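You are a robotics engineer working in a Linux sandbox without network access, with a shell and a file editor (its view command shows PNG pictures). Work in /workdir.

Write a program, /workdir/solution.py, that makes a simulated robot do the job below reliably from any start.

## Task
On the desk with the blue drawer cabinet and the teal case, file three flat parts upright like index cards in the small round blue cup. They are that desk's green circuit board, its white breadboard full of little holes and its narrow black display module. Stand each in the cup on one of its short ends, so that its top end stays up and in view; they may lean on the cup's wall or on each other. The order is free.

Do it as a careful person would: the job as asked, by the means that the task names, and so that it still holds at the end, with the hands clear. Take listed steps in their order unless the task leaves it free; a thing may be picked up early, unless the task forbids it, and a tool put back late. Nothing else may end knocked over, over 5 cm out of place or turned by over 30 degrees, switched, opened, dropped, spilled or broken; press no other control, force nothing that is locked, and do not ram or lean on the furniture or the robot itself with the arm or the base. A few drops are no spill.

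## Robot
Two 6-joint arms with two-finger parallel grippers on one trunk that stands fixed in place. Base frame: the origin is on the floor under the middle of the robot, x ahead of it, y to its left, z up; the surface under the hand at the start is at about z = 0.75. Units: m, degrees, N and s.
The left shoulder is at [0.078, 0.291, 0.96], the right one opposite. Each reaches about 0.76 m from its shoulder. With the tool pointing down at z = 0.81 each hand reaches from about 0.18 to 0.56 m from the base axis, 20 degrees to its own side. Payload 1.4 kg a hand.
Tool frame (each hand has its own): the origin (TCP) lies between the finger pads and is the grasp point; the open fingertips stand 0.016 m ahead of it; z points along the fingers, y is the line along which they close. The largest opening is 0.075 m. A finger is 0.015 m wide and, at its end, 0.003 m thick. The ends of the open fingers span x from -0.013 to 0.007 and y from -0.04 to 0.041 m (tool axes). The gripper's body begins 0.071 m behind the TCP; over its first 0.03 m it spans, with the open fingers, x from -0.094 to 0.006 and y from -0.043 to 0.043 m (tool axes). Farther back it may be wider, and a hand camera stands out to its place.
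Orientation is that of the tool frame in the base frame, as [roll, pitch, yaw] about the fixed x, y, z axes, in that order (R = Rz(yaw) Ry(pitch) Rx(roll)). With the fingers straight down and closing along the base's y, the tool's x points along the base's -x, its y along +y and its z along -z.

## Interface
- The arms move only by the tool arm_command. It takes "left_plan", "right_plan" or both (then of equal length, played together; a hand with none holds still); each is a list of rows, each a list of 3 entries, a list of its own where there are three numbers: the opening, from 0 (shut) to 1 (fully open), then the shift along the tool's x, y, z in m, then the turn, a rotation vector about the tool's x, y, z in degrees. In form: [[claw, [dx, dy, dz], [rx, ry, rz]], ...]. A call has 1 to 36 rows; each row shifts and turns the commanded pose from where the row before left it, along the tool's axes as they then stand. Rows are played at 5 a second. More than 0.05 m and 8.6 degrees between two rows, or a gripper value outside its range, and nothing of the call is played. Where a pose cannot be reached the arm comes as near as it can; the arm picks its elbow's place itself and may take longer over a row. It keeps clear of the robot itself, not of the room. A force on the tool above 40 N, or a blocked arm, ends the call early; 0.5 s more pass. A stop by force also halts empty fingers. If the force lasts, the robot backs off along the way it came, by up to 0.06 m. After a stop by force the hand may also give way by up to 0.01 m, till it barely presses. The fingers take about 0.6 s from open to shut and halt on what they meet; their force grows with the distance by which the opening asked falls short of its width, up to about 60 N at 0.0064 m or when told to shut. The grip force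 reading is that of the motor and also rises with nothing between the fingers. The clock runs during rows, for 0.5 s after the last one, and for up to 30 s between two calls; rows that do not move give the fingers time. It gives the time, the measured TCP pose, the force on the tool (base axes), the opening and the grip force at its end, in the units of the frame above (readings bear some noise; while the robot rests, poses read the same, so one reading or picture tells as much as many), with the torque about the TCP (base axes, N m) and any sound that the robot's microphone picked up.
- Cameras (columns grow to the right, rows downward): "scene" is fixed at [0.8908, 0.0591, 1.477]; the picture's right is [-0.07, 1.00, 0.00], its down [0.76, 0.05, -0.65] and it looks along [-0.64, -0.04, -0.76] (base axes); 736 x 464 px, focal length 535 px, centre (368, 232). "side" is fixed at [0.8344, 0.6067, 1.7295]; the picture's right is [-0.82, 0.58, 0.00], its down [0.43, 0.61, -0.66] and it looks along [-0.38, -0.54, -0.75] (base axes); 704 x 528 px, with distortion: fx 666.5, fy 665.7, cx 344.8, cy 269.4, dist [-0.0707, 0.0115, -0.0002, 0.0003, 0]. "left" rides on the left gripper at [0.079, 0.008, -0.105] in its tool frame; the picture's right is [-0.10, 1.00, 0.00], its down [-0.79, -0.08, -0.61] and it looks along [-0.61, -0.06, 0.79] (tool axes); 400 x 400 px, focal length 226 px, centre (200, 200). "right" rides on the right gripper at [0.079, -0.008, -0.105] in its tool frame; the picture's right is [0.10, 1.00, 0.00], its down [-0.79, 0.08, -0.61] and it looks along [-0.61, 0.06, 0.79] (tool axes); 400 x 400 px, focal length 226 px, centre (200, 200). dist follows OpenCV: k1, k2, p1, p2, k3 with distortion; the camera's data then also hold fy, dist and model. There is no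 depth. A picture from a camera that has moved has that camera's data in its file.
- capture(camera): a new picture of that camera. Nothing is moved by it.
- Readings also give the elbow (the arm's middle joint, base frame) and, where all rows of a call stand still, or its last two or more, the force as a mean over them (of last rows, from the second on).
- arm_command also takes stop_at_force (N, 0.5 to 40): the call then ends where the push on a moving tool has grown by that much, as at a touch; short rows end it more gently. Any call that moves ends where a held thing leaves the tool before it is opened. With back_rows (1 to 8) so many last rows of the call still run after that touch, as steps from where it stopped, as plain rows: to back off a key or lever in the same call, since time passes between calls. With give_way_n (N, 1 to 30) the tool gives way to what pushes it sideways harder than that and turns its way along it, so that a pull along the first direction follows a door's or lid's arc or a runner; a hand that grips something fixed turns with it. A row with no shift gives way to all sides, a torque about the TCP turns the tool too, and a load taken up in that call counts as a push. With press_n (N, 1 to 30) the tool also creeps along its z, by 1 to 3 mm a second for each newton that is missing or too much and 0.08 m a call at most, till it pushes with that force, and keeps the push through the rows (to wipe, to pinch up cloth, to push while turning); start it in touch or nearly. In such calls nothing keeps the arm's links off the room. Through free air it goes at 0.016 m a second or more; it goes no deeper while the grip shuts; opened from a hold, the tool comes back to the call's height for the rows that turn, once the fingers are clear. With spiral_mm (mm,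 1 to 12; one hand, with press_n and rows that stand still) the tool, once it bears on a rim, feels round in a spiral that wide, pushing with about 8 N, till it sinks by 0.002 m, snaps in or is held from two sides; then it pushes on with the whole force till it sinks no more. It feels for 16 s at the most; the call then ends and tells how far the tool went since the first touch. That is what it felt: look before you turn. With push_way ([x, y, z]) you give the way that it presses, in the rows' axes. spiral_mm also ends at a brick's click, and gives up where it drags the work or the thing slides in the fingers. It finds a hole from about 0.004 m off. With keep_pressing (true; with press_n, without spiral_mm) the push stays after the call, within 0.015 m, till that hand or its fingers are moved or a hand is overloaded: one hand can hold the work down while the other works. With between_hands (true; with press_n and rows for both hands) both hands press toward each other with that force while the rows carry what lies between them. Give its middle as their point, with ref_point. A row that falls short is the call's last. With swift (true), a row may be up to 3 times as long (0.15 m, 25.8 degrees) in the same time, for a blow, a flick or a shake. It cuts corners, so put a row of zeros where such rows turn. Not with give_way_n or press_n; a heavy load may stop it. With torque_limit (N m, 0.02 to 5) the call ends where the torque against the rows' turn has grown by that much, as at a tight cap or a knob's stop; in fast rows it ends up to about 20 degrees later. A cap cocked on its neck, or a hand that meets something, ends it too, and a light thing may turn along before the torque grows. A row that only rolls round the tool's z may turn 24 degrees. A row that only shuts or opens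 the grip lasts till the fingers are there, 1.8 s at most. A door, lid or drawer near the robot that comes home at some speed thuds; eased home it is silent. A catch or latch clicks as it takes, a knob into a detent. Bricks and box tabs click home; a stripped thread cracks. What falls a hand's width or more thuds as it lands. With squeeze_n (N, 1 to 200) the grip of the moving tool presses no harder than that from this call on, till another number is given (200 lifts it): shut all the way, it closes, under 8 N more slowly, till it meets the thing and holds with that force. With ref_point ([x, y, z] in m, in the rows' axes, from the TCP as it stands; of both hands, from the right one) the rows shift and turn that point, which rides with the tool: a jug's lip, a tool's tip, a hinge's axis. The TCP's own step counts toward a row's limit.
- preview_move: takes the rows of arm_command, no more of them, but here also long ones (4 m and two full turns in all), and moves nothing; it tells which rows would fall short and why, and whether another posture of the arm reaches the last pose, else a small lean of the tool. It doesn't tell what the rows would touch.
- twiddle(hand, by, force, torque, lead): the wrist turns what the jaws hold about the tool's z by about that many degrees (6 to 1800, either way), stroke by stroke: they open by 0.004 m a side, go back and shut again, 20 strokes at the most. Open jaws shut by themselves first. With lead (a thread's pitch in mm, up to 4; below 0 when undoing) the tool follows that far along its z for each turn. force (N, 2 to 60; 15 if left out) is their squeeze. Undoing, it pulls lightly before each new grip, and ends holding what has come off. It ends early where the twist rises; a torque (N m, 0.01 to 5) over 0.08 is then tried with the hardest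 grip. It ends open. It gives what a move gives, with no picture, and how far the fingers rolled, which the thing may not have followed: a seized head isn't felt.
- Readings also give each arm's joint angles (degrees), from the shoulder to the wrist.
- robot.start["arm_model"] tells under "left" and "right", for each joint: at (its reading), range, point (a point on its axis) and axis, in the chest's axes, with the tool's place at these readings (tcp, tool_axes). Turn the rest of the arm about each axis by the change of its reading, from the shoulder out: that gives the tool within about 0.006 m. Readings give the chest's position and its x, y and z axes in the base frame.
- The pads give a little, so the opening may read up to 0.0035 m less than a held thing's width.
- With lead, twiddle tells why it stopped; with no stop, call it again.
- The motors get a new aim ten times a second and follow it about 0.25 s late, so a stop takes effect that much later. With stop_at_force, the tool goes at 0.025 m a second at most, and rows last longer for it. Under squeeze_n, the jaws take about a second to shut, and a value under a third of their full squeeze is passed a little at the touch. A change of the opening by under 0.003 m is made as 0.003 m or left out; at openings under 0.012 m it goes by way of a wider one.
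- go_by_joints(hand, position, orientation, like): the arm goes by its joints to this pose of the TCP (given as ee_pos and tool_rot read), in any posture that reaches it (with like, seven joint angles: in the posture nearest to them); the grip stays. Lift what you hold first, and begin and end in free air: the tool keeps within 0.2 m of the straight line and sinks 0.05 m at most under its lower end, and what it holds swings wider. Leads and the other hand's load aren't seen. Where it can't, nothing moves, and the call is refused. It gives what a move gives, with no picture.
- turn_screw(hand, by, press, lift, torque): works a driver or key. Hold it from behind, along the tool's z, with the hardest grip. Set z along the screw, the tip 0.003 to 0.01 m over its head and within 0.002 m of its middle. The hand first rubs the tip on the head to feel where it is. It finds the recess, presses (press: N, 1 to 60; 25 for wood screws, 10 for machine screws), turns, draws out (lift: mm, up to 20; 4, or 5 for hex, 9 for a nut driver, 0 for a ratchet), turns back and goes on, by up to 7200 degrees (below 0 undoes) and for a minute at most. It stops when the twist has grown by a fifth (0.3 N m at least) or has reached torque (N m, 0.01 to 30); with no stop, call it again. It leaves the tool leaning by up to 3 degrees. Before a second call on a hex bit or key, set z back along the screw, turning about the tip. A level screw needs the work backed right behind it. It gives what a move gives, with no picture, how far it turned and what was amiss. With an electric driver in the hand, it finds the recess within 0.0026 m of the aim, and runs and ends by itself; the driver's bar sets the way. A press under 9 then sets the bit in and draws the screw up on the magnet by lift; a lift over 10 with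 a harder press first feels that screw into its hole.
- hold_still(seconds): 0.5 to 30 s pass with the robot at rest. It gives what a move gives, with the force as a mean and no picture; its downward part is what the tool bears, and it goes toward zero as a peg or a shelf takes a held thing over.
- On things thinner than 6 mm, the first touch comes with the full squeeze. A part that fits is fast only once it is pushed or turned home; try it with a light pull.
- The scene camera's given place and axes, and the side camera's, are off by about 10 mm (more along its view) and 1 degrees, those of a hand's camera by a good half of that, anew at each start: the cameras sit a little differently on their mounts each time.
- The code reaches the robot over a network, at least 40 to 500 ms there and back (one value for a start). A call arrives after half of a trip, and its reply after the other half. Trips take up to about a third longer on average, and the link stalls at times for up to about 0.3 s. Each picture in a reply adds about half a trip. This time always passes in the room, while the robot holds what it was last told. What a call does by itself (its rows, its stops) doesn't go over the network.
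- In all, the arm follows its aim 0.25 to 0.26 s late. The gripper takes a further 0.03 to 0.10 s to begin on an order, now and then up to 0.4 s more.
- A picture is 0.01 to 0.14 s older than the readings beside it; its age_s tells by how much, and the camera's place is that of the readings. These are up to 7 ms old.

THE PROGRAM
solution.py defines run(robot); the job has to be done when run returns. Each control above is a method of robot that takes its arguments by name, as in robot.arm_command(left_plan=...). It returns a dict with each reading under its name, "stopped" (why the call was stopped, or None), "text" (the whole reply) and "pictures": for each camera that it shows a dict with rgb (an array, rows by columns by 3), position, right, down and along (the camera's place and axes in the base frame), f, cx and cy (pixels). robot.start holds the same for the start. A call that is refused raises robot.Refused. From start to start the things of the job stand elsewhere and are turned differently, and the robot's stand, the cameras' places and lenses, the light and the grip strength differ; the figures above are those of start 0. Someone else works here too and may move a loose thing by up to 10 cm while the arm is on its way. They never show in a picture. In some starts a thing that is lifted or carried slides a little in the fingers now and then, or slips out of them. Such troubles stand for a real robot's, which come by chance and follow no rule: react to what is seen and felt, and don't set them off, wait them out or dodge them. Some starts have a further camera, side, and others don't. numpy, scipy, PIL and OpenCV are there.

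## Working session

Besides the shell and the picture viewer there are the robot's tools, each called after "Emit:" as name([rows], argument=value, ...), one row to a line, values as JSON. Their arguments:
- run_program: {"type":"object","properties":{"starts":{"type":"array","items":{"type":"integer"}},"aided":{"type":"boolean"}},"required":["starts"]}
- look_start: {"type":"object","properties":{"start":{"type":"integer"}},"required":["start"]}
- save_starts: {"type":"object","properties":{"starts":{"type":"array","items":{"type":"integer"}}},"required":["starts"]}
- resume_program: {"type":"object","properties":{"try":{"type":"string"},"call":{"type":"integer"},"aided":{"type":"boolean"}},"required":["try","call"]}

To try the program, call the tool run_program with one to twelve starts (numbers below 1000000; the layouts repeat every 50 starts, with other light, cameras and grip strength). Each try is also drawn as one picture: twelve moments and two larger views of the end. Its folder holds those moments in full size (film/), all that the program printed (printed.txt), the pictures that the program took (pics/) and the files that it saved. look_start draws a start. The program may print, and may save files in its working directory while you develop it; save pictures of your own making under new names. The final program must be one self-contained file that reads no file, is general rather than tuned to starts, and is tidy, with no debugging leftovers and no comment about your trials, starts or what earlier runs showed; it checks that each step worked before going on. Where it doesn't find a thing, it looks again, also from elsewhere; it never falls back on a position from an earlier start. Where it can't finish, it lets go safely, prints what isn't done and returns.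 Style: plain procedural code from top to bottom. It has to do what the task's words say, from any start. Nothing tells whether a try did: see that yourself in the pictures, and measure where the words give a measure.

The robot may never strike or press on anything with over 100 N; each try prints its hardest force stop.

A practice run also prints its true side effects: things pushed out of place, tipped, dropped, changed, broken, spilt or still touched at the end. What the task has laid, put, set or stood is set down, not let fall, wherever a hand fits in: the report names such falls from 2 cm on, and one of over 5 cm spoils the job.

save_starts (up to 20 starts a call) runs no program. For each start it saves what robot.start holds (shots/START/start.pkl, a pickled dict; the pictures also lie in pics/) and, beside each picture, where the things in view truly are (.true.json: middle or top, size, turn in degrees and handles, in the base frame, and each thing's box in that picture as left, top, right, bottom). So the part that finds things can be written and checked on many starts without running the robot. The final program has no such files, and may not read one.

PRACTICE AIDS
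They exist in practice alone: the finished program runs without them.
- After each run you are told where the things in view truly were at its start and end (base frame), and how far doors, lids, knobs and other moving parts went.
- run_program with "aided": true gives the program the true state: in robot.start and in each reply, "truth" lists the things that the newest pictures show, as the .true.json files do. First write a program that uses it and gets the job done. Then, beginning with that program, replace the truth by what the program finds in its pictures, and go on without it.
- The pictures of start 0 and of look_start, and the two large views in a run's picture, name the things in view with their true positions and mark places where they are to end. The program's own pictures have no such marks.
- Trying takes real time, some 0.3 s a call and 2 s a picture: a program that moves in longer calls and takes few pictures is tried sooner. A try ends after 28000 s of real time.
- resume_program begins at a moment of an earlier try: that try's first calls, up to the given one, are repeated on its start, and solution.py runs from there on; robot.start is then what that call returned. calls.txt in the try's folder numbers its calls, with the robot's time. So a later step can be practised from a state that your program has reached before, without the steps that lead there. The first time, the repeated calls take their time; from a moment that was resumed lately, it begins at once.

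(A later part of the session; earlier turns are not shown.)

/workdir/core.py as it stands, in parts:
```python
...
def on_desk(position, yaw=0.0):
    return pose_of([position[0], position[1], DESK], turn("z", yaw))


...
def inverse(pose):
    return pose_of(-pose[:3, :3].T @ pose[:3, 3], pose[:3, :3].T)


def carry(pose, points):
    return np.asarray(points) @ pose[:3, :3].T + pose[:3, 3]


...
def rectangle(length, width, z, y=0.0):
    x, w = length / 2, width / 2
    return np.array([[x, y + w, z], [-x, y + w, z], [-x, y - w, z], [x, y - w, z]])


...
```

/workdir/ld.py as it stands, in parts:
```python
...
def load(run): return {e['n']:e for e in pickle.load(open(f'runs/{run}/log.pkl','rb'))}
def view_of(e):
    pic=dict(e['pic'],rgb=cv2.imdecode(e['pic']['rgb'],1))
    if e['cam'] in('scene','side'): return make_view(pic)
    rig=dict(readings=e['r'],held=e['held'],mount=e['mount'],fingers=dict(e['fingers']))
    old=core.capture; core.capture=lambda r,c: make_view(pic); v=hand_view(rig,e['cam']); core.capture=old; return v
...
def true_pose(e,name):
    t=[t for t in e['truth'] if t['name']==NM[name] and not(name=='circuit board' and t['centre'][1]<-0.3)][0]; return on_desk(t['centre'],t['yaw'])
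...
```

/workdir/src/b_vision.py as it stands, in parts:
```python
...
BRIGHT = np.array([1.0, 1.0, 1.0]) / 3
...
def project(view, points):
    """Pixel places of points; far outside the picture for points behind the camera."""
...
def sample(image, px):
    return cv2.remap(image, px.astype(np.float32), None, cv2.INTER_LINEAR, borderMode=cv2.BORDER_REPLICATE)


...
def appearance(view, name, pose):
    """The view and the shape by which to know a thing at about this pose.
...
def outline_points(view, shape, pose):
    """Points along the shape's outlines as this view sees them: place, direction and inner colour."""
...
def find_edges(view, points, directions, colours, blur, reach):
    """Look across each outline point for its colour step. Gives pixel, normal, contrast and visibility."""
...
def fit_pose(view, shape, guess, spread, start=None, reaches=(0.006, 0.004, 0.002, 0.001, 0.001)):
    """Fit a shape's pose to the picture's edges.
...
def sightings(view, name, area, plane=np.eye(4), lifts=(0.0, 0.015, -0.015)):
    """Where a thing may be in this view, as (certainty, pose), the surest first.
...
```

View /workdir/v/a.png

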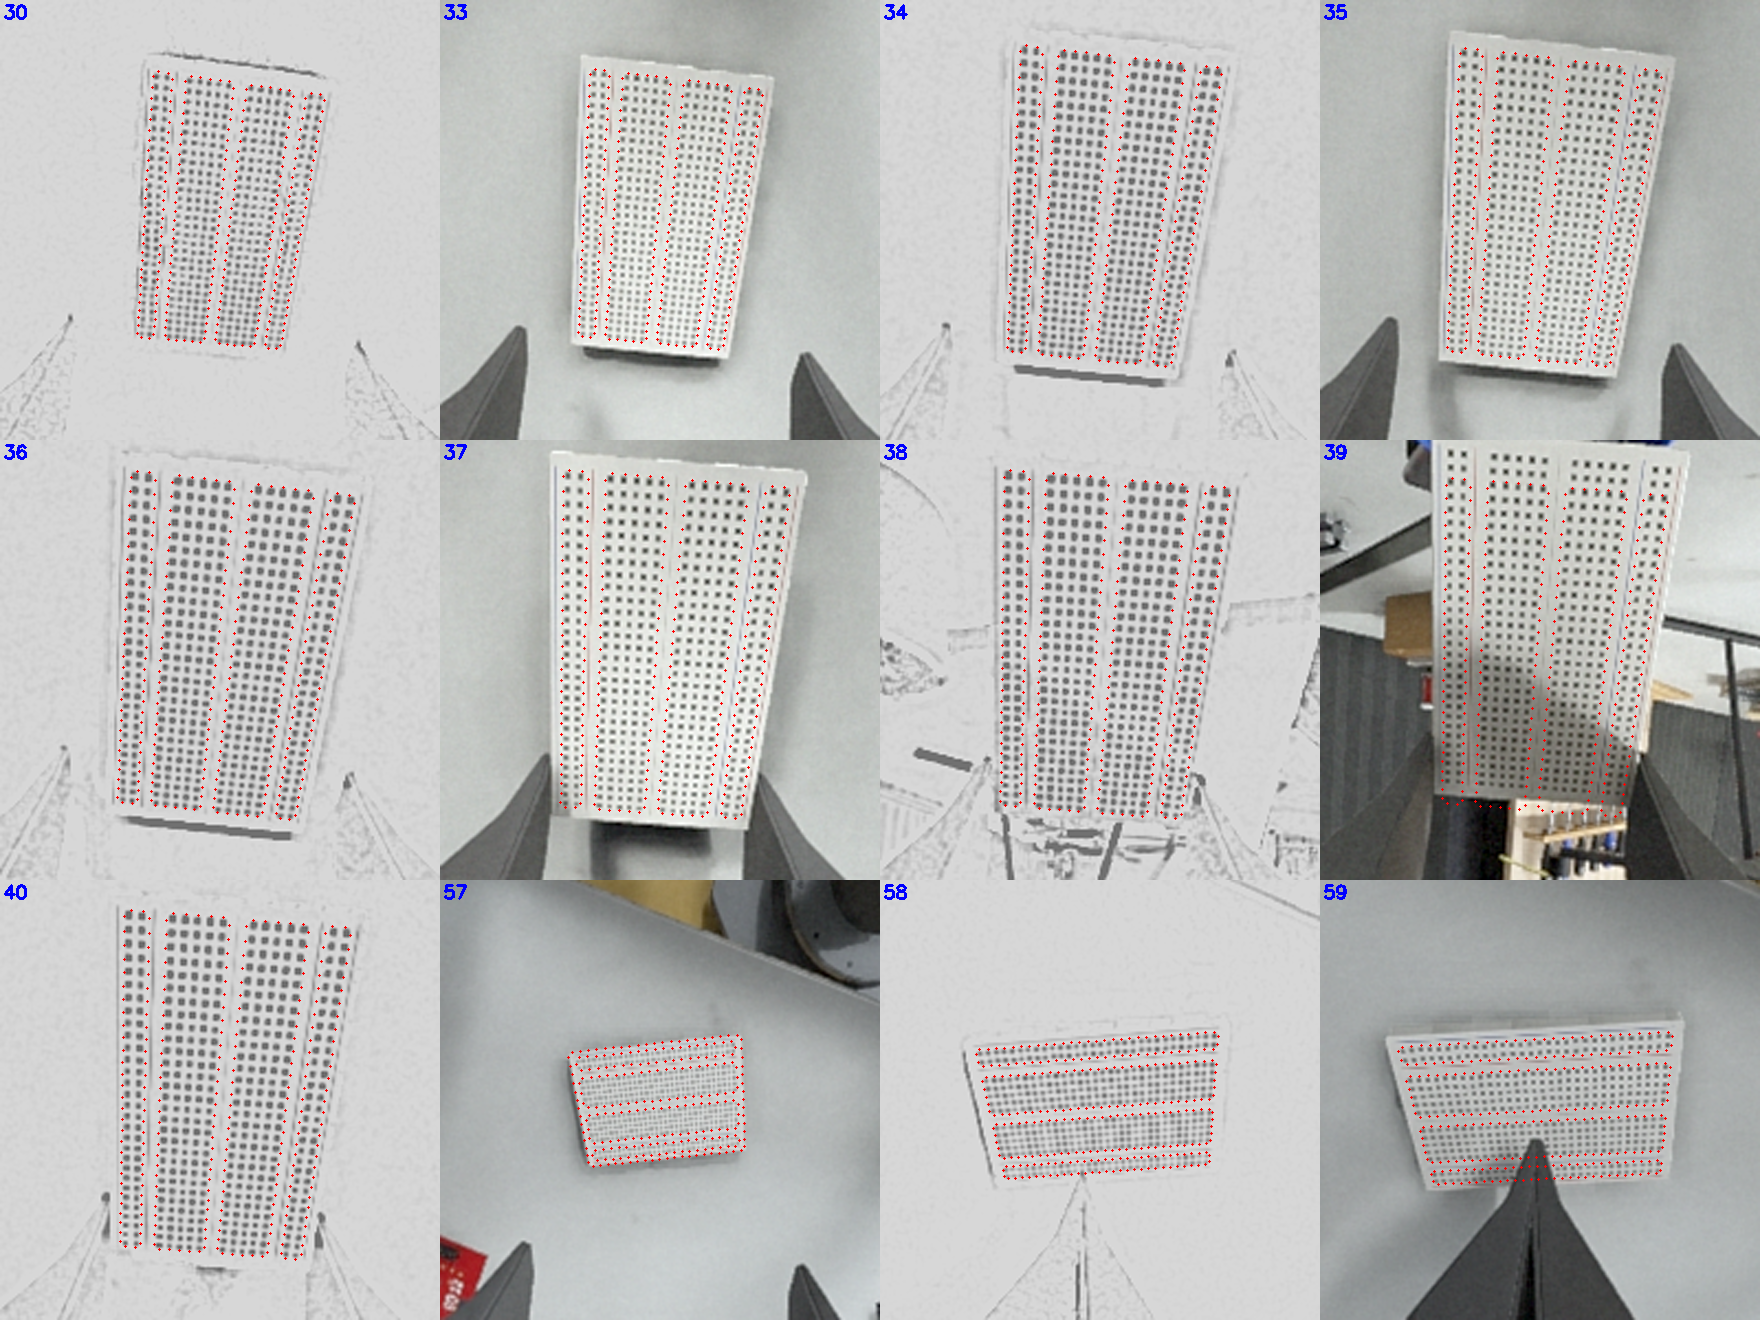

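```bash
cd /workdir && cat > e7.py <<'E'
from ld import *
from scipy.signal import find_peaks
np.set_printoptions(precision=2)
for run,n in (('006_start0',33),('006_start0',35),('006_start18',71)):
    e=load(run)[n]; v=view_of(e); G=true_pose(e,'breadboard'); c,P=sightings(v,'breadboard',((0,0),(.09,.09)),G@inverse(on_desk((0,0))))[0]
    Q,s=fit_pose(v,dict(blur=.0005,spacing=.002,outlines=[(rectangle(.083,.0546,.009),BRIGHT)]),P,(.02,.02,.02,.5,.5,5),reaches=(.002,.001,.001))
    xs=np.arange(-45,45,.1); ys=np.arange(-30,30,.1); g=np.stack(np.broadcast_arrays(xs[:,None]/1000,ys[None]/1000,.009),-1)
    im=sample(v['rgb'].mean(2),project(v,carry(Q,g))); a=im[:,160:440].mean(1); b=im[100:800].mean(0)
    pa=xs[find_peaks(-a,prominence=3)[0]]; print(n,'%.2f'%s,(inverse(P)@Q)[:3,3]*1000,len(pa),pa[[0,1,-2,-1]],ys[find_peaks(-b,prominence=3)[0]].round(1))
    w,sh=appearance(v,'breadboard',Q); pts,d,col=outline_points(w,sh,Q); ed,no,con,seen=find_edges(w,carry(Q,pts),d@Q[:3,:3].T,col,sh['blur'],.0015)
    rays=np.column_stack([(ed-v['centre'])/v['focal'],np.ones(len(ed))]); C=inverse(Q)@v['camera']; rays=rays@C[:3,:3].T; X=C[:3,3]+rays*((.009-C[2,3])/rays[:,2:])
    print('   y',[(round(y*1000,1),round(1000*np.median(X[(np.abs(pts[:,1]-y)<1e-6)&(np.abs(d[:,0])>.5),1]),2).item()) for y in np.unique(pts[np.abs(d[:,0])>.5,1].round(7)).tolist()],'x',[round(1000*np.median(X[(np.abs(d[:,1])>.5)&(pts[:,0]*sg>0),0]),2).item() for sg in(-1,1)])
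for run,n in (('006_start0',18),('006_start0',19),('006_start18',17),('006_start18',18)):
    e=load(run)[n]; v=view_of(e); G=true_pose(e,'display module'); c,P=sightings(v,'display module',((0,0),(.09,.09)),G@inverse(on_desk((0,0))))[0]
    xs=np.arange(-45,45,.15); ys=np.arange(-25,25,.15); out=[]
    for z in(.0012,.010):
        g=np.stack(np.broadcast_arrays(xs[None]/1000,ys[:,None]/1000,z),-1); im=(255*(sample(v['rgb'],project(v,carry(P,g)))[:,:,::-1]/255)**.45).astype(np.uint8).copy()
        for L,W in ([(80,36)] if z<.005 else [(71.5,26),(65,16)]): cv2.rectangle(im,(int((45-L/2)/.15),int((25-W/2)/.15)),(int((45+L/2)/.15),int((25+W/2)/.15)),(0,0,255),1)
        out.append(im)
    globals().setdefault('ims',[]).append(np.hstack(out))
cv2.imwrite('v/a.png',np.vstack(ims))
E
OMP_NUM_THREADS=1 python e7.py
```

```text
33 1.00 [-0.03 -0.13  1.4 ] 33 [-42.5 -40.2  37.2  42.8] [-27.9 -25.7 -23.1 -20.4 -17.8 -14.  -11.2  -8.6  -5.9  -3.2  -0.1   3.2   5.9   8.6  11.2  14.   17.7  20.4  23.2  25.5  28.1]
   y [(-24.6, -24.25), (-19.2, -19.32), (-15.5, -15.1), (-1.9, -2.14), (1.9, 2.1), (15.5, 15.09), (19.2, 19.41), (24.6, 24.43)] x [-38.47, 38.41]
35 0.99 [-0.05 -0.11  1.47] 32 [-42.3 -37.4  37.4  42.7] [-27.9 -25.7 -23.2 -20.5 -17.9 -14.1 -11.3  -8.6  -6.   -3.3  -0.2   3.2   5.9   8.6  11.3  14.   17.7  20.5  23.2  25.6  28. ]
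   y [(-24.6, -24.32), (-19.2, -19.47), (-15.5, -15.14), (-1.9, -2.2), (1.9, 2.11), (15.5, 15.03), (19.2, 19.38), (24.6, 24.42)] x [-38.37, 38.25]
71 1.00 [-0.12 -0.07  1.38] 32 [-42.3 -37.4  37.4  42.7] [-25.5 -23.1 -20.4 -17.8 -14.  -11.2  -8.5  -5.8  -3.1  -0.1   3.3   6.    8.7  11.3  14.1  17.8  20.5  23.2  25.5  28.3]
   y [(-24.6, -24.29), (-19.2, -19.26), (-15.5, -15.02), (-1.9, -2.05), (1.9, 2.17), (15.5, 15.11), (19.2, 19.43), (24.6, 24.46)] x [-38.37, 38.54]
```

View /workdir/v/a.png

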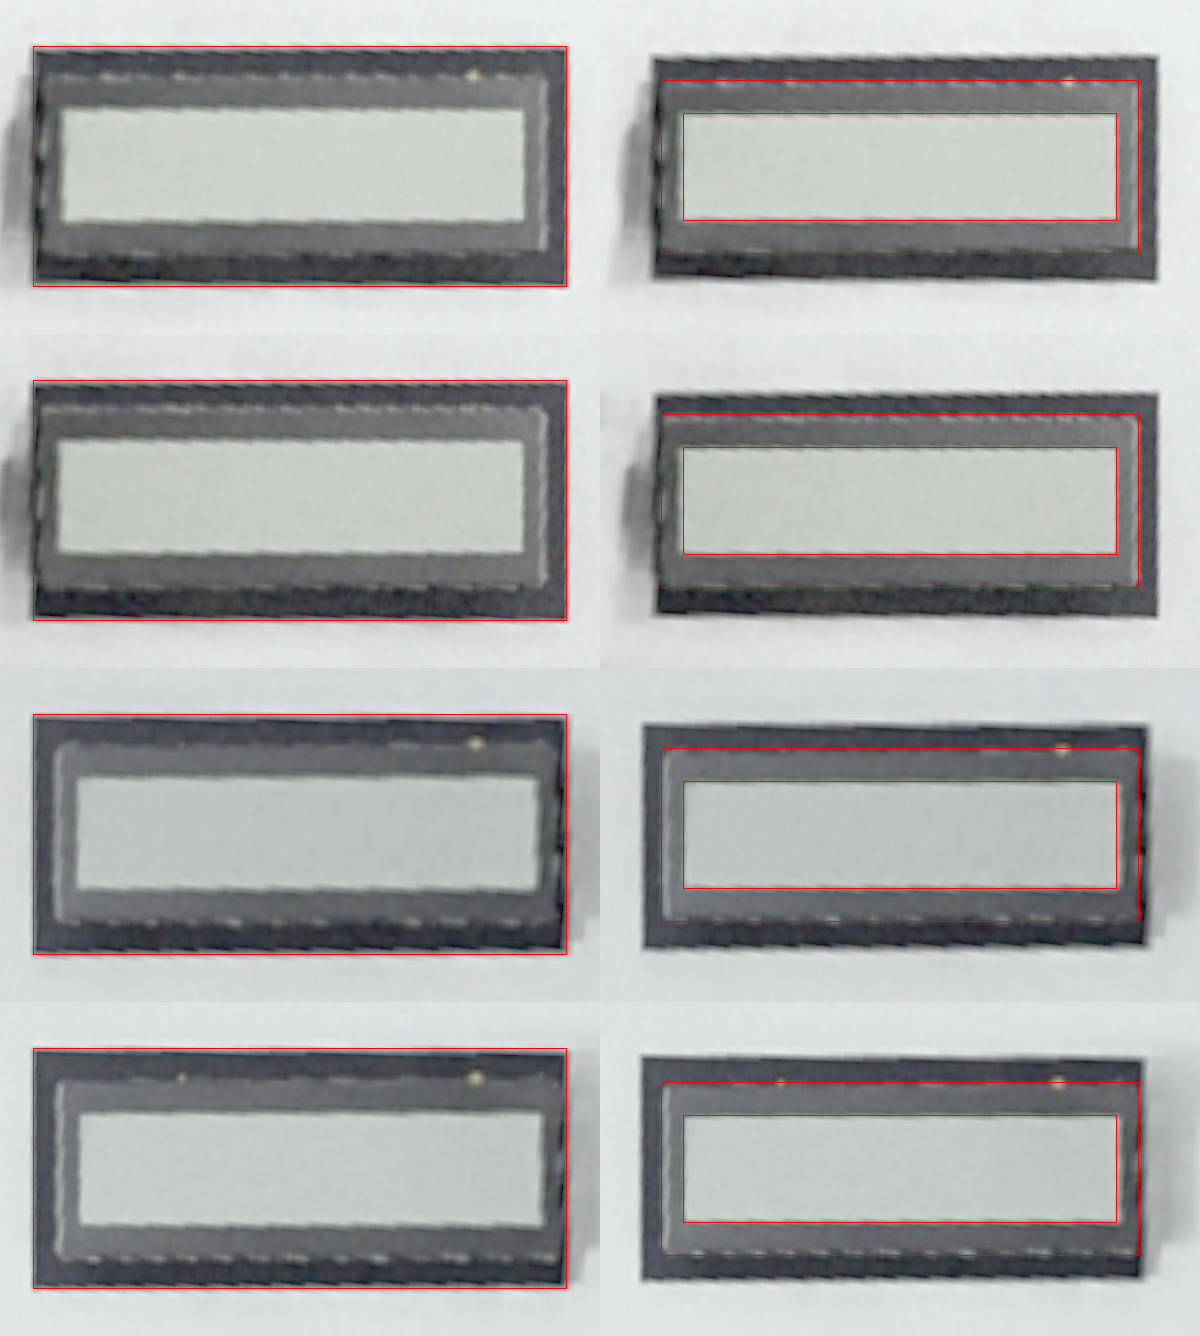

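```bash
cd /workdir && cat build.sh && wc -l src/*.py dev.py && cat src/a_head.py && cat src/b_vision.py
```

```text
#!/bin/bash
# build.sh [dev]
cd /workdir; cat src/[a-f]_*.py > core.py; cp core.py solution_build.py
if [ "$1" = dev ]; then cat core.py dev.py > solution.py; elif [ "$1" = final ]; then cp core.py solution.py; fi; rm solution_build.py
   82 src/a_head.py
  310 src/b_vision.py
  178 src/c_arm.py
  188 src/d_plan.py
  295 src/e_job.py
   78 dev.py
 1131 total
"""File the display module, the breadboard and the green circuit board upright in the blue cup.

A part is pinched across its width near one end, turned upright and lowered into the cup, the
first one at the far wall and each further one in front of the last. A part that lies where that
grip is out of reach is first moved to a better spot. The fixed cameras give rough places; the
hand camera guides every grip and every insertion.

Poses are 4 x 4 matrices. A part's frame lies in the middle of its back, x along its length and z
out of its face. The cup's frame lies in the middle of its base.
"""
import cv2
import numpy as np
from scipy.ndimage import gaussian_filter1d
from scipy.spatial.transform import Rotation

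DESK = 0.75
UP = np.array([0.0, 0.0, 1.0])


# ---------------------------------------------------------------- geometry

def turn(axis, degrees):
    c, s = np.cos(np.radians(degrees)), np.sin(np.radians(degrees))
    return np.array({"x": [[1, 0, 0], [0, c, -s], [0, s, c]],
                     "y": [[c, 0, s], [0, 1, 0], [-s, 0, c]],
                     "z": [[c, -s, 0], [s, c, 0], [0, 0, 1]]}[axis])


def pose_of(position=(0, 0, 0), rotation=np.eye(3)):
    pose = np.eye(4)
    pose[:3, :3], pose[:3, 3] = rotation, position
    return pose


def on_desk(position, yaw=0.0):
    return pose_of([position[0], position[1], DESK], turn("z", yaw))


def raised(pose, height):
    return pose_of(height * UP) @ pose


def inverse(pose):
    return pose_of(-pose[:3, :3].T @ pose[:3, 3], pose[:3, :3].T)


def carry(pose, points):
    return np.asarray(points) @ pose[:3, :3].T + pose[:3, 3]


def turn_between(a, b):
    """The rotation vector (degrees, in a's axes) that turns pose a into pose b."""
    return Rotation.from_matrix(a[:3, :3].T @ b[:3, :3]).as_rotvec(degrees=True)


def distance(a, b):
    return float(np.linalg.norm(a[:3, 3] - b[:3, 3]))


def angle(a, b):
    return float(np.linalg.norm(turn_between(a, b)))


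def heading_of(vector):
    return float(np.degrees(np.arctan2(vector[1], vector[0])))


def pointing(heading, tilt):
    """Tool rotation with the camera's side toward heading; tilt > 0 points the fingers that way."""
    return turn("z", heading) @ turn("y", -tilt) @ turn("x", 180)


def rectangle(length, width, z, y=0.0):
    x, w = length / 2, width / 2
    return np.array([[x, y + w, z], [-x, y + w, z], [-x, y - w, z], [x, y - w, z]])


def circle(radius, z, n=48):
    a = np.linspace(0, 2 * np.pi, n, endpoint=False)
    return np.column_stack([radius * np.cos(a), radius * np.sin(a), np.full(n, z)])


# ---------------------------------------------------------------- what the things look like

BRIGHT = np.array([1.0, 1.0, 1.0]) / 3
GREEN = np.array([-0.5, 1.0, -0.5])
BLUE = np.array([-0.5, -0.5, 1.0])

# "outlines" are convex point sets, each with the colour that is stronger inside than outside.
HOLE_FIELDS = [rectangle(0.0774, width, 0.009, y) for width, y in
               [(0.0054, -0.0219), (0.0136, -0.00865), (0.0136, 0.00865), (0.0054, 0.0219)]]
PARTS = {
    "display module": dict(
        size=(0.080, 0.036, 0.010), face=0.006, colour=BRIGHT, blur=0.0006, contrast=0.6, border=0.008, wash=0.02, yaw_step=10,
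        outlines=[(np.vstack([rectangle(0.080, 0.036, 0.0008), rectangle(0.0715, 0.026, 0.010)]), -BRIGHT),
                  (rectangle(0.065, 0.016, 0.010), BRIGHT)]),
    "breadboard": dict(
        size=(0.083, 0.0545, 0.009), face=0.009, colour=BRIGHT, blur=0.0012, contrast=0.1, border=0.0, wash=0.006, yaw_step=4,
        outlines=[(rectangle(0.083, 0.0545, 0.009), BRIGHT)] + [(field, -BRIGHT) for field in HOLE_FIELDS]),
    "circuit board": dict(
        size=(0.070, 0.045, 0.010), face=0.002, colour=GREEN, blur=0.0006, contrast=0.12, border=0.010, yaw_step=10,
        outlines=[(rectangle(0.070, 0.045, 0.0012), GREEN)]),
}
BREADBOARD_HOLES = dict(PARTS["breadboard"], border=0.006, wash=0.03, spacing=0.0027,
                        outlines=[(field, -BRIGHT) for field in HOLE_FIELDS])
CUP_RADIUS, CUP_HEIGHT, CUP_FLOOR = 0.040, 0.060, 0.004
CUP = dict(blur=0.0006, outlines=[(np.vstack([circle(CUP_RADIUS, CUP_HEIGHT), circle(0.036, 0.0)]), BLUE)])

# A finger's outline as its hand camera sees it (tool frame, y counted outward from the pad).
FINGER = np.array([[-37.7, 0, -25.7], [-16.4, 0, -0.9], [-4.0, 0, 13.1], [6.8, 0, 13.6],
                   [6.1, 2.8, 11.5], [6.7, 6.8, -13.8], [7.9, 27.5, -66.3]]) / 1000
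FULL_OPENING = 0.075


def finger_lines(opening):
    finger = FINGER + [0, opening / 2, 0]
    return finger, finger[::-1] * [1, -1, 1]


def box_corners(name):
    length, width, thickness = PARTS[name]["size"]
    return np.vstack([rectangle(length, width, 0.0), rectangle(length, width, thickness)])


# ---------------------------------------------------------------- pictures

def make_view(picture):
    axes = np.column_stack([picture["right"], picture["down"], picture["along"]])
    return dict(rgb=picture["rgb"].astype(np.float32), hidden=np.zeros(picture["rgb"].shape[:2], np.uint8),
                camera=pose_of(picture["position"], Rotation.from_matrix(axes).as_matrix()),
                focal=np.array([picture["f"], picture.get("fy", picture["f"])]),
                centre=np.array([picture["cx"], picture["cy"]]) - 0.5, dist=picture.get("dist"))


def seen_from(view, frame):
    """The same view for points that are given in this frame."""
    return dict(view, camera=inverse(frame) @ view["camera"])


def project(view, points):
    """Pixel places of points; far outside the picture for points behind the camera."""
    local = carry(inverse(view["camera"]), points)
    xy = np.where(local[..., 2:] > 0.01, local[..., :2] / np.maximum(local[..., 2:], 0.01), 9.0)
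    if view["dist"] is not None:
        r2 = np.minimum((xy ** 2).sum(-1, keepdims=True), 1.0)
        xy = xy * (1 + view["dist"][0] * r2 + view["dist"][1] * r2 ** 2)
    return xy * view["focal"] + view["centre"]


def sample(image, px):
    return cv2.remap(image, px.astype(np.float32), None, cv2.INTER_LINEAR, borderMode=cv2.BORDER_REPLICATE)


def visible(view, px):
    height, width = view["hidden"].shape
    columns, rows = np.clip(px[..., 0], 0, width - 1).astype(int), np.clip(px[..., 1], 0, height - 1).astype(int)
    return (px > 1).all(-1) & (px < [width - 2, height - 2]).all(-1) & (view["hidden"][rows, columns] == 0)


def hiding(view, polygon):
    """The same view with the inside of this pixel polygon left out of account."""
    hidden = view["hidden"].copy()
    corners = [np.clip(polygon, -2000, 2000).round().astype(np.int32)]
    cv2.fillPoly(hidden, corners, 1)
    cv2.polylines(hidden, corners, True, 1, 5)
    return dict(view, hidden=hidden)


def hiding_solid(view, points):
    return hiding(view, cv2.convexHull(project(view, points).astype(np.float32))[:, 0])


def appearance(view, name, pose):
    """The view and the shape by which to know a thing at about this pose.

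    Close up, the breadboard is known by its holes alone, which neither shadows nor a white ground can hide."""
    scale = view["focal"][0] / distance(view["camera"], pose)
    if name != "breadboard" or scale < 1150:
        return view, CUP if name == "cup" else PARTS[name]
    grey = cv2.GaussianBlur(view["rgb"].mean(2), (0, 0), 0.6) + 8
    filled = cv2.morphologyEx(grey, cv2.MORPH_CLOSE, np.ones((1 + 2 * int(0.0011 * scale + 0.5),) * 2))
    return dict(view, rgb=np.dstack([400 * np.maximum(grey / filled, 0.7) - 200] * 3)), BREADBOARD_HOLES


def outline_points(view, shape, pose):
    """Points along the shape's outlines as this view sees them: place, direction and inner colour."""
    lines = list(shape.get("lines", []))
    for corners, colour in shape.get("outlines", []):
        ring = cv2.convexHull(project(view, carry(pose, corners)).astype(np.float32), returnPoints=False)[:, 0]
        lines.append((corners[np.append(ring, ring[0])], colour))
    points, directions, colours = [], [], []
    for corners, colour in lines:
        for a, b in zip(corners, corners[1:]):
            length = np.linalg.norm(b - a)
            count = int(round(length / shape.get("spacing", 0.004)))
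            for i in range(count):
                points.append(a + (b - a) * (i + 0.5) / count)
                directions.append((b - a) / length)
                colours.append(colour)
    return np.reshape(points, (-1, 3)), np.reshape(directions, (-1, 3)), np.reshape(colours, (-1, 3))


def outward_normals(along):
    normal = np.column_stack([-along[:, 1], along[:, 0]])
    return normal / (np.linalg.norm(normal, axis=1, keepdims=True) + 1e-9)


def find_edges(view, points, directions, colours, blur, reach):
    """Look across each outline point for its colour step. Gives pixel, normal, contrast and visibility."""
    px = project(view, points)
    along = project(view, points + 0.001 * directions) - px
    normal = outward_normals(along)
    scale = view["focal"][0] / np.linalg.norm(points.mean(0) - view["camera"][:3, 3])
    sigma, reach = max(0.8, blur * scale), max(1.5, reach * scale)
    steps = np.arange(-np.ceil(2 * reach + 6 * sigma), np.ceil(2 * reach + 6 * sigma) + 1) / 2
    strip = np.mean([sample(view["rgb"], (px + k * along)[:, None] + steps[None, :, None] * normal[:, None])
                     for k in (-1.7, -0.85, 0, 0.85, 1.7)], axis=0)
    rise = gaussian_filter1d((strip * colours[:, None]).sum(-1), 2 * sigma, axis=1, order=1) * 5 * sigma
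    rise /= gaussian_filter1d(strip.mean(-1), 8 * sigma, axis=1) + 15
    peak = (rise >= np.roll(rise, 1, 1)) & (rise > np.roll(rise, -1, 1)) & (np.abs(steps) <= reach)
    best = np.clip(np.argmax(np.where(peak, rise * (1 - 0.5 * (steps / reach) ** 2), -9), 1), 1, len(steps) - 2)
    i = np.arange(len(px))
    before, top, after = rise[i, best - 1], rise[i, best], rise[i, best + 1]
    shift = steps[best] + np.clip(0.25 * (after - before) / np.maximum(2 * top - before - after, 1e-6), -0.25, 0.25)
    seen = visible(view, px + 2 * sigma * normal) & visible(view, px - 2 * sigma * normal)
    return px + shift[:, None] * normal, normal, np.where(peak[i, best] & seen, np.maximum(top, 0), 0), seen


def fit_pose(view, shape, guess, spread, start=None, reaches=(0.006, 0.004, 0.002, 0.001, 0.001)):
    """Fit a shape's pose to the picture's edges.

    spread tells how far the guess may be off along (m) and about (degrees) its own axes.
    Gives the pose and the share of the outline that the picture bears out."""
    view = seen_from(view, guess)
    weight = 1 / (np.array(spread, float) * [1, 1, 1, *[np.pi / 180] * 3]) ** 2
    pose = np.eye(4) if start is None else inverse(guess) @ start
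    for reach in reaches:
        points, directions, colours = outline_points(view, shape, pose)
        if len(points) < 8 or distance(pose, view["camera"]) < 0.03:
            return guess, 0.0
        edge, normal, contrast, seen = find_edges(view, carry(pose, points), directions @ pose[:3, :3].T, colours,
                                                  shape["blur"], reach)
        if (contrast > 0).sum() < 8:
            return guess, 0.0
        trust = np.minimum(contrast / np.median(contrast[contrast > 0]), 1) ** 2
        reach_px = reach * view["focal"][0] / distance(pose, view["camera"])
        for slack in np.linspace(max(0.5, 0.7 * reach_px), max(0.5, 0.15 * reach_px), 4):
            placed = carry(pose, points)
            px = project(view, placed)
            miss = ((edge - px) * normal).sum(1)
            motions = list(np.eye(3)) + [np.cross(axis, placed - pose[:3, 3]) for axis in np.eye(3)]
            slopes = np.array([((project(view, placed + 1e-4 * m) - px) * normal).sum(1) for m in motions]) / 1e-4
            weighted = slopes * trust / (1 + (miss / slack) ** 2) ** 2 / slack ** 2
            off = np.concatenate([pose[:3, 3], Rotation.from_matrix(pose[:3, :3]).as_rotvec()])
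            step = np.linalg.solve(weighted @ slopes.T + np.diag(weight), weighted @ miss - weight * off)
            pose = pose_of(pose[:3, 3] + step[:3], Rotation.from_rotvec(step[3:]).as_matrix() @ pose[:3, :3])
    borne_out = (np.abs(miss) < 1.0) & (contrast > 0.02) & (trust > 0.1)
    return guess @ pose, float(borne_out.sum() / max(seen.sum(), 0.4 * len(seen)))


def fit_fingers(view, opening):
    """Where the fingers are, in a view given in the tool frame, and how clearly they show."""
    shape = dict(blur=0.0005, spacing=0.0035, lines=[(line, -BRIGHT) for line in finger_lines(opening)])
    points, directions, _ = outline_points(view, shape, np.eye(4))
    shade = np.log(cv2.GaussianBlur(view["rgb"].mean(2), (0, 0), 1.5) + 10)
    slope = np.dstack([cv2.Sobel(shade, -1, 1, 0), cv2.Sobel(shade, -1, 0, 1)]) / 8
    normal = outward_normals(project(view, points + 0.001 * directions) - project(view, points))
    across, deep = np.arange(-0.014, 0.015, 0.0015), np.arange(-0.024, 0.025, 0.0025)
    shifts = np.stack(np.meshgrid(across, across, deep), -1).reshape(-1, 3) @ view["camera"][:3, :3].T
    scores = np.tanh(-(sample(slope, project(view, points + shifts[:, None])) * normal).sum(-1) / 0.08).mean(1)
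    pose, support = fit_pose(view, shape, np.eye(4), (0.007, 0.007, 0.007, 0.4, 0.4, 0.4),
                             start=pose_of(shifts[np.argmax(scores)]), reaches=(0.002, 0.0015, 0.001))
    return pose, support * float(scores.max())


# ---------------------------------------------------------------- finding things on the desk

WORK_AREA = ((0.52, -0.05), (0.36, 0.42))  # middle and half sizes
MAP_CELL = 0.002
SURE, LIKELY = 0.38, 0.22  # certainties of a sighting


def desk_grid(area, cell, height=0.0):
    xs, ys = [np.arange(middle - half, middle + half, cell) for middle, half in zip(*area)]
    return np.stack(np.broadcast_arrays(xs[:, None], ys[None, :], DESK + height), -1)


def peaks(score, grid, count):
    """Grid indices of the best scores that lie apart from each other."""
    score, found = score.copy(), []
    for _ in range(count):
        found.append(np.unravel_index(np.argmax(score), score.shape))
        score[np.linalg.norm(grid - grid[found[-1]], axis=-1) < 0.025] = -9
    return found


def cup_candidates(view, area, count=3):
    """Places where a blue patch of the cup's size and shape has something else all around it."""
    rgb = cv2.GaussianBlur(view["rgb"], (0, 0), 1.0)
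    blue = np.clip(((rgb[..., 2] - rgb[..., :2].max(-1)) / (rgb[..., 2] + 10) - 0.2) / 0.2, 0, 1)
    grid = desk_grid(area, 0.004)
    away = (grid - view["camera"][:3, 3]) * [1, 1, 0]
    away /= np.linalg.norm(away, axis=-1, keepdims=True) + 1e-9
    aside = np.cross(UP, away)
    score = np.zeros(grid.shape[:2])
    for x, y, _ in circle(1.0, 0.0, 12):
        for z in [0.0] * int(x < 0.1) + [CUP_HEIGHT] * int(x > -0.1):
            inner, outer = [project(view, grid + r * (x * away + y * aside) + z * UP) for r in (0.03, 0.048)]
            score += (sample(blue, inner) - sample(blue, outer)) * visible(view, inner) * visible(view, outer) / 14
    return [(float(score[i]), on_desk(grid[i])) for i in peaks(score, grid, count)]


def pattern(shape, yaw, cell):
    """What a part looks like from above at this yaw, and the window in which that holds."""
    half = np.array(shape["size"][:2]) / 2 + shape["border"]
    reach = int(np.hypot(*half) / cell) + 1
    steps = np.arange(-reach, reach + 1) * cell
    xy = np.stack(np.meshgrid(steps, steps, indexing="ij"), -1) @ turn("z", yaw)[:2, :2]
    image = np.zeros(xy.shape[:2], np.float32)
    for corners, colour in shape["outlines"]:
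        depth = np.minimum(xy - corners[:, :2].min(0), corners[:, :2].max(0) - xy).min(-1)
        image += np.clip(depth / (1.5 * cell) + 0.5, 0, 1) * np.sign(colour @ shape["colour"])
    window = (np.abs(xy) < half - 0.0005).all(-1).astype(np.float32)
    image = (image - (image * window).sum() / window.sum()) * window
    return image / np.sqrt((image ** 2).sum() * window.sum()), window / window.sum()


def desk_picture(view, grid, blur):
    """The picture laid out on the grid, as logarithms balanced to a grey desk, and where it shows."""
    px = project(view, grid)
    seen = visible(view, px)
    scale = view["focal"][0] / np.linalg.norm(grid.mean((0, 1)) - view["camera"][:3, 3])
    colours = np.log(sample(cv2.GaussianBlur(view["rgb"], (0, 0), max(0.6, blur * scale)), px) + 15)
    whiteness = colours.min(-1) * seen
    palest = whiteness >= np.percentile(whiteness, 100 - 30 * seen.mean())
    return colours - np.median(colours[palest], axis=0), seen


def part_candidates(view, shape, area, count=6, cell=0.0015):
    """The poses on the desk that look most like this part, each with its likeness."""
    grid = desk_grid(area, cell, shape["face"])
    colours, seen = desk_picture(view, grid, shape["blur"])
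    if shape["colour"] is GREEN:
        image = np.maximum(colours[..., 1] - np.maximum(colours[..., 0], colours[..., 2]), 0)
    else:
        shade, wash = colours.mean(-1) * seen, shape["wash"] / cell
        image = shade - cv2.GaussianBlur(shade, (0, 0), wash) / (cv2.GaussianBlur(np.float32(seen), (0, 0), wash) + 1e-6)
    image = np.tanh(image / shape["contrast"]) * seen
    best, best_yaw = np.zeros_like(image), np.zeros_like(image)
    for yaw in range(0, 180, shape["yaw_step"]):
        kernel, window = pattern(shape, yaw, cell)
        spread = cv2.filter2D(image ** 2, -1, window) - cv2.filter2D(image, -1, window) ** 2
        likeness = cv2.filter2D(image, -1, kernel) / np.sqrt(np.maximum(spread, 0) + 0.04)
        best_yaw[likeness > best] = yaw
        best = np.maximum(best, likeness)
    return [(float(best[i]), on_desk(grid[i], best_yaw[i])) for i in peaks(best * seen, grid, count)]


def sightings(view, name, area, plane=np.eye(4), lifts=(0.0, 0.015, -0.015)):
    """Where a thing may be in this view, as (certainty, pose), the surest first.

    plane moves the desk to where this camera finds it; lifts are further heights to try."""
    view, shape = appearance(view, name, plane @ on_desk(area[0]))
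    found = []
    for lift in lifts:
        frame = plane @ pose_of(lift * UP)
        level = seen_from(view, frame)
        for likeness, guess in cup_candidates(level, area) if name == "cup" else part_candidates(level, shape, area):
            if likeness > 0.25:
                pose, support = fit_pose(view, shape, frame @ guess, (0.02, 0.02, 0.015, 4, 4, 10))
                found.append((likeness * support, pose))
        if any(certainty > SURE for certainty, _ in found):
            break
    return sorted(found, key=lambda sighting: -sighting[0])


def clutter_map(view):
    """Likely height of what lies on each map cell; whatever isn't plain desk counts as clutter."""
    colours, seen = desk_picture(view, desk_grid(WORK_AREA, MAP_CELL), 0.0005)
    slope = np.hypot(cv2.Sobel(colours, -1, 1, 0), cv2.Sobel(colours, -1, 0, 1)).max(-1) / 8
    odd = (slope > 0.07) | (np.ptp(colours, axis=-1) > 0.45) | (colours.mean(-1) < -1.5)
    odd = cv2.morphologyEx(np.uint8(odd & seen), cv2.MORPH_CLOSE, np.ones((5, 5)))
    _, regions = cv2.connectedComponents(np.uint8(seen & (odd == 0)), connectivity=4)
    desk = regions == 1 + np.argmax(np.bincount(regions.ravel(), minlength=2)[1:])
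    within = np.zeros_like(odd)
    if desk.any():
        cv2.fillPoly(within, [cv2.convexHull(cv2.findNonZero(np.uint8(desk)))], 1)
    solid = cv2.morphologyEx(np.uint8(seen & ~desk) & within, cv2.MORPH_OPEN, np.ones((6, 6)))
    kinds = [solid > 0, ~seen | (within == 0), ~desk | (slope > 0.04)]
    return np.select(kinds, [0.03, 0.008, 0.0015], 0.0).astype(np.float32)
```

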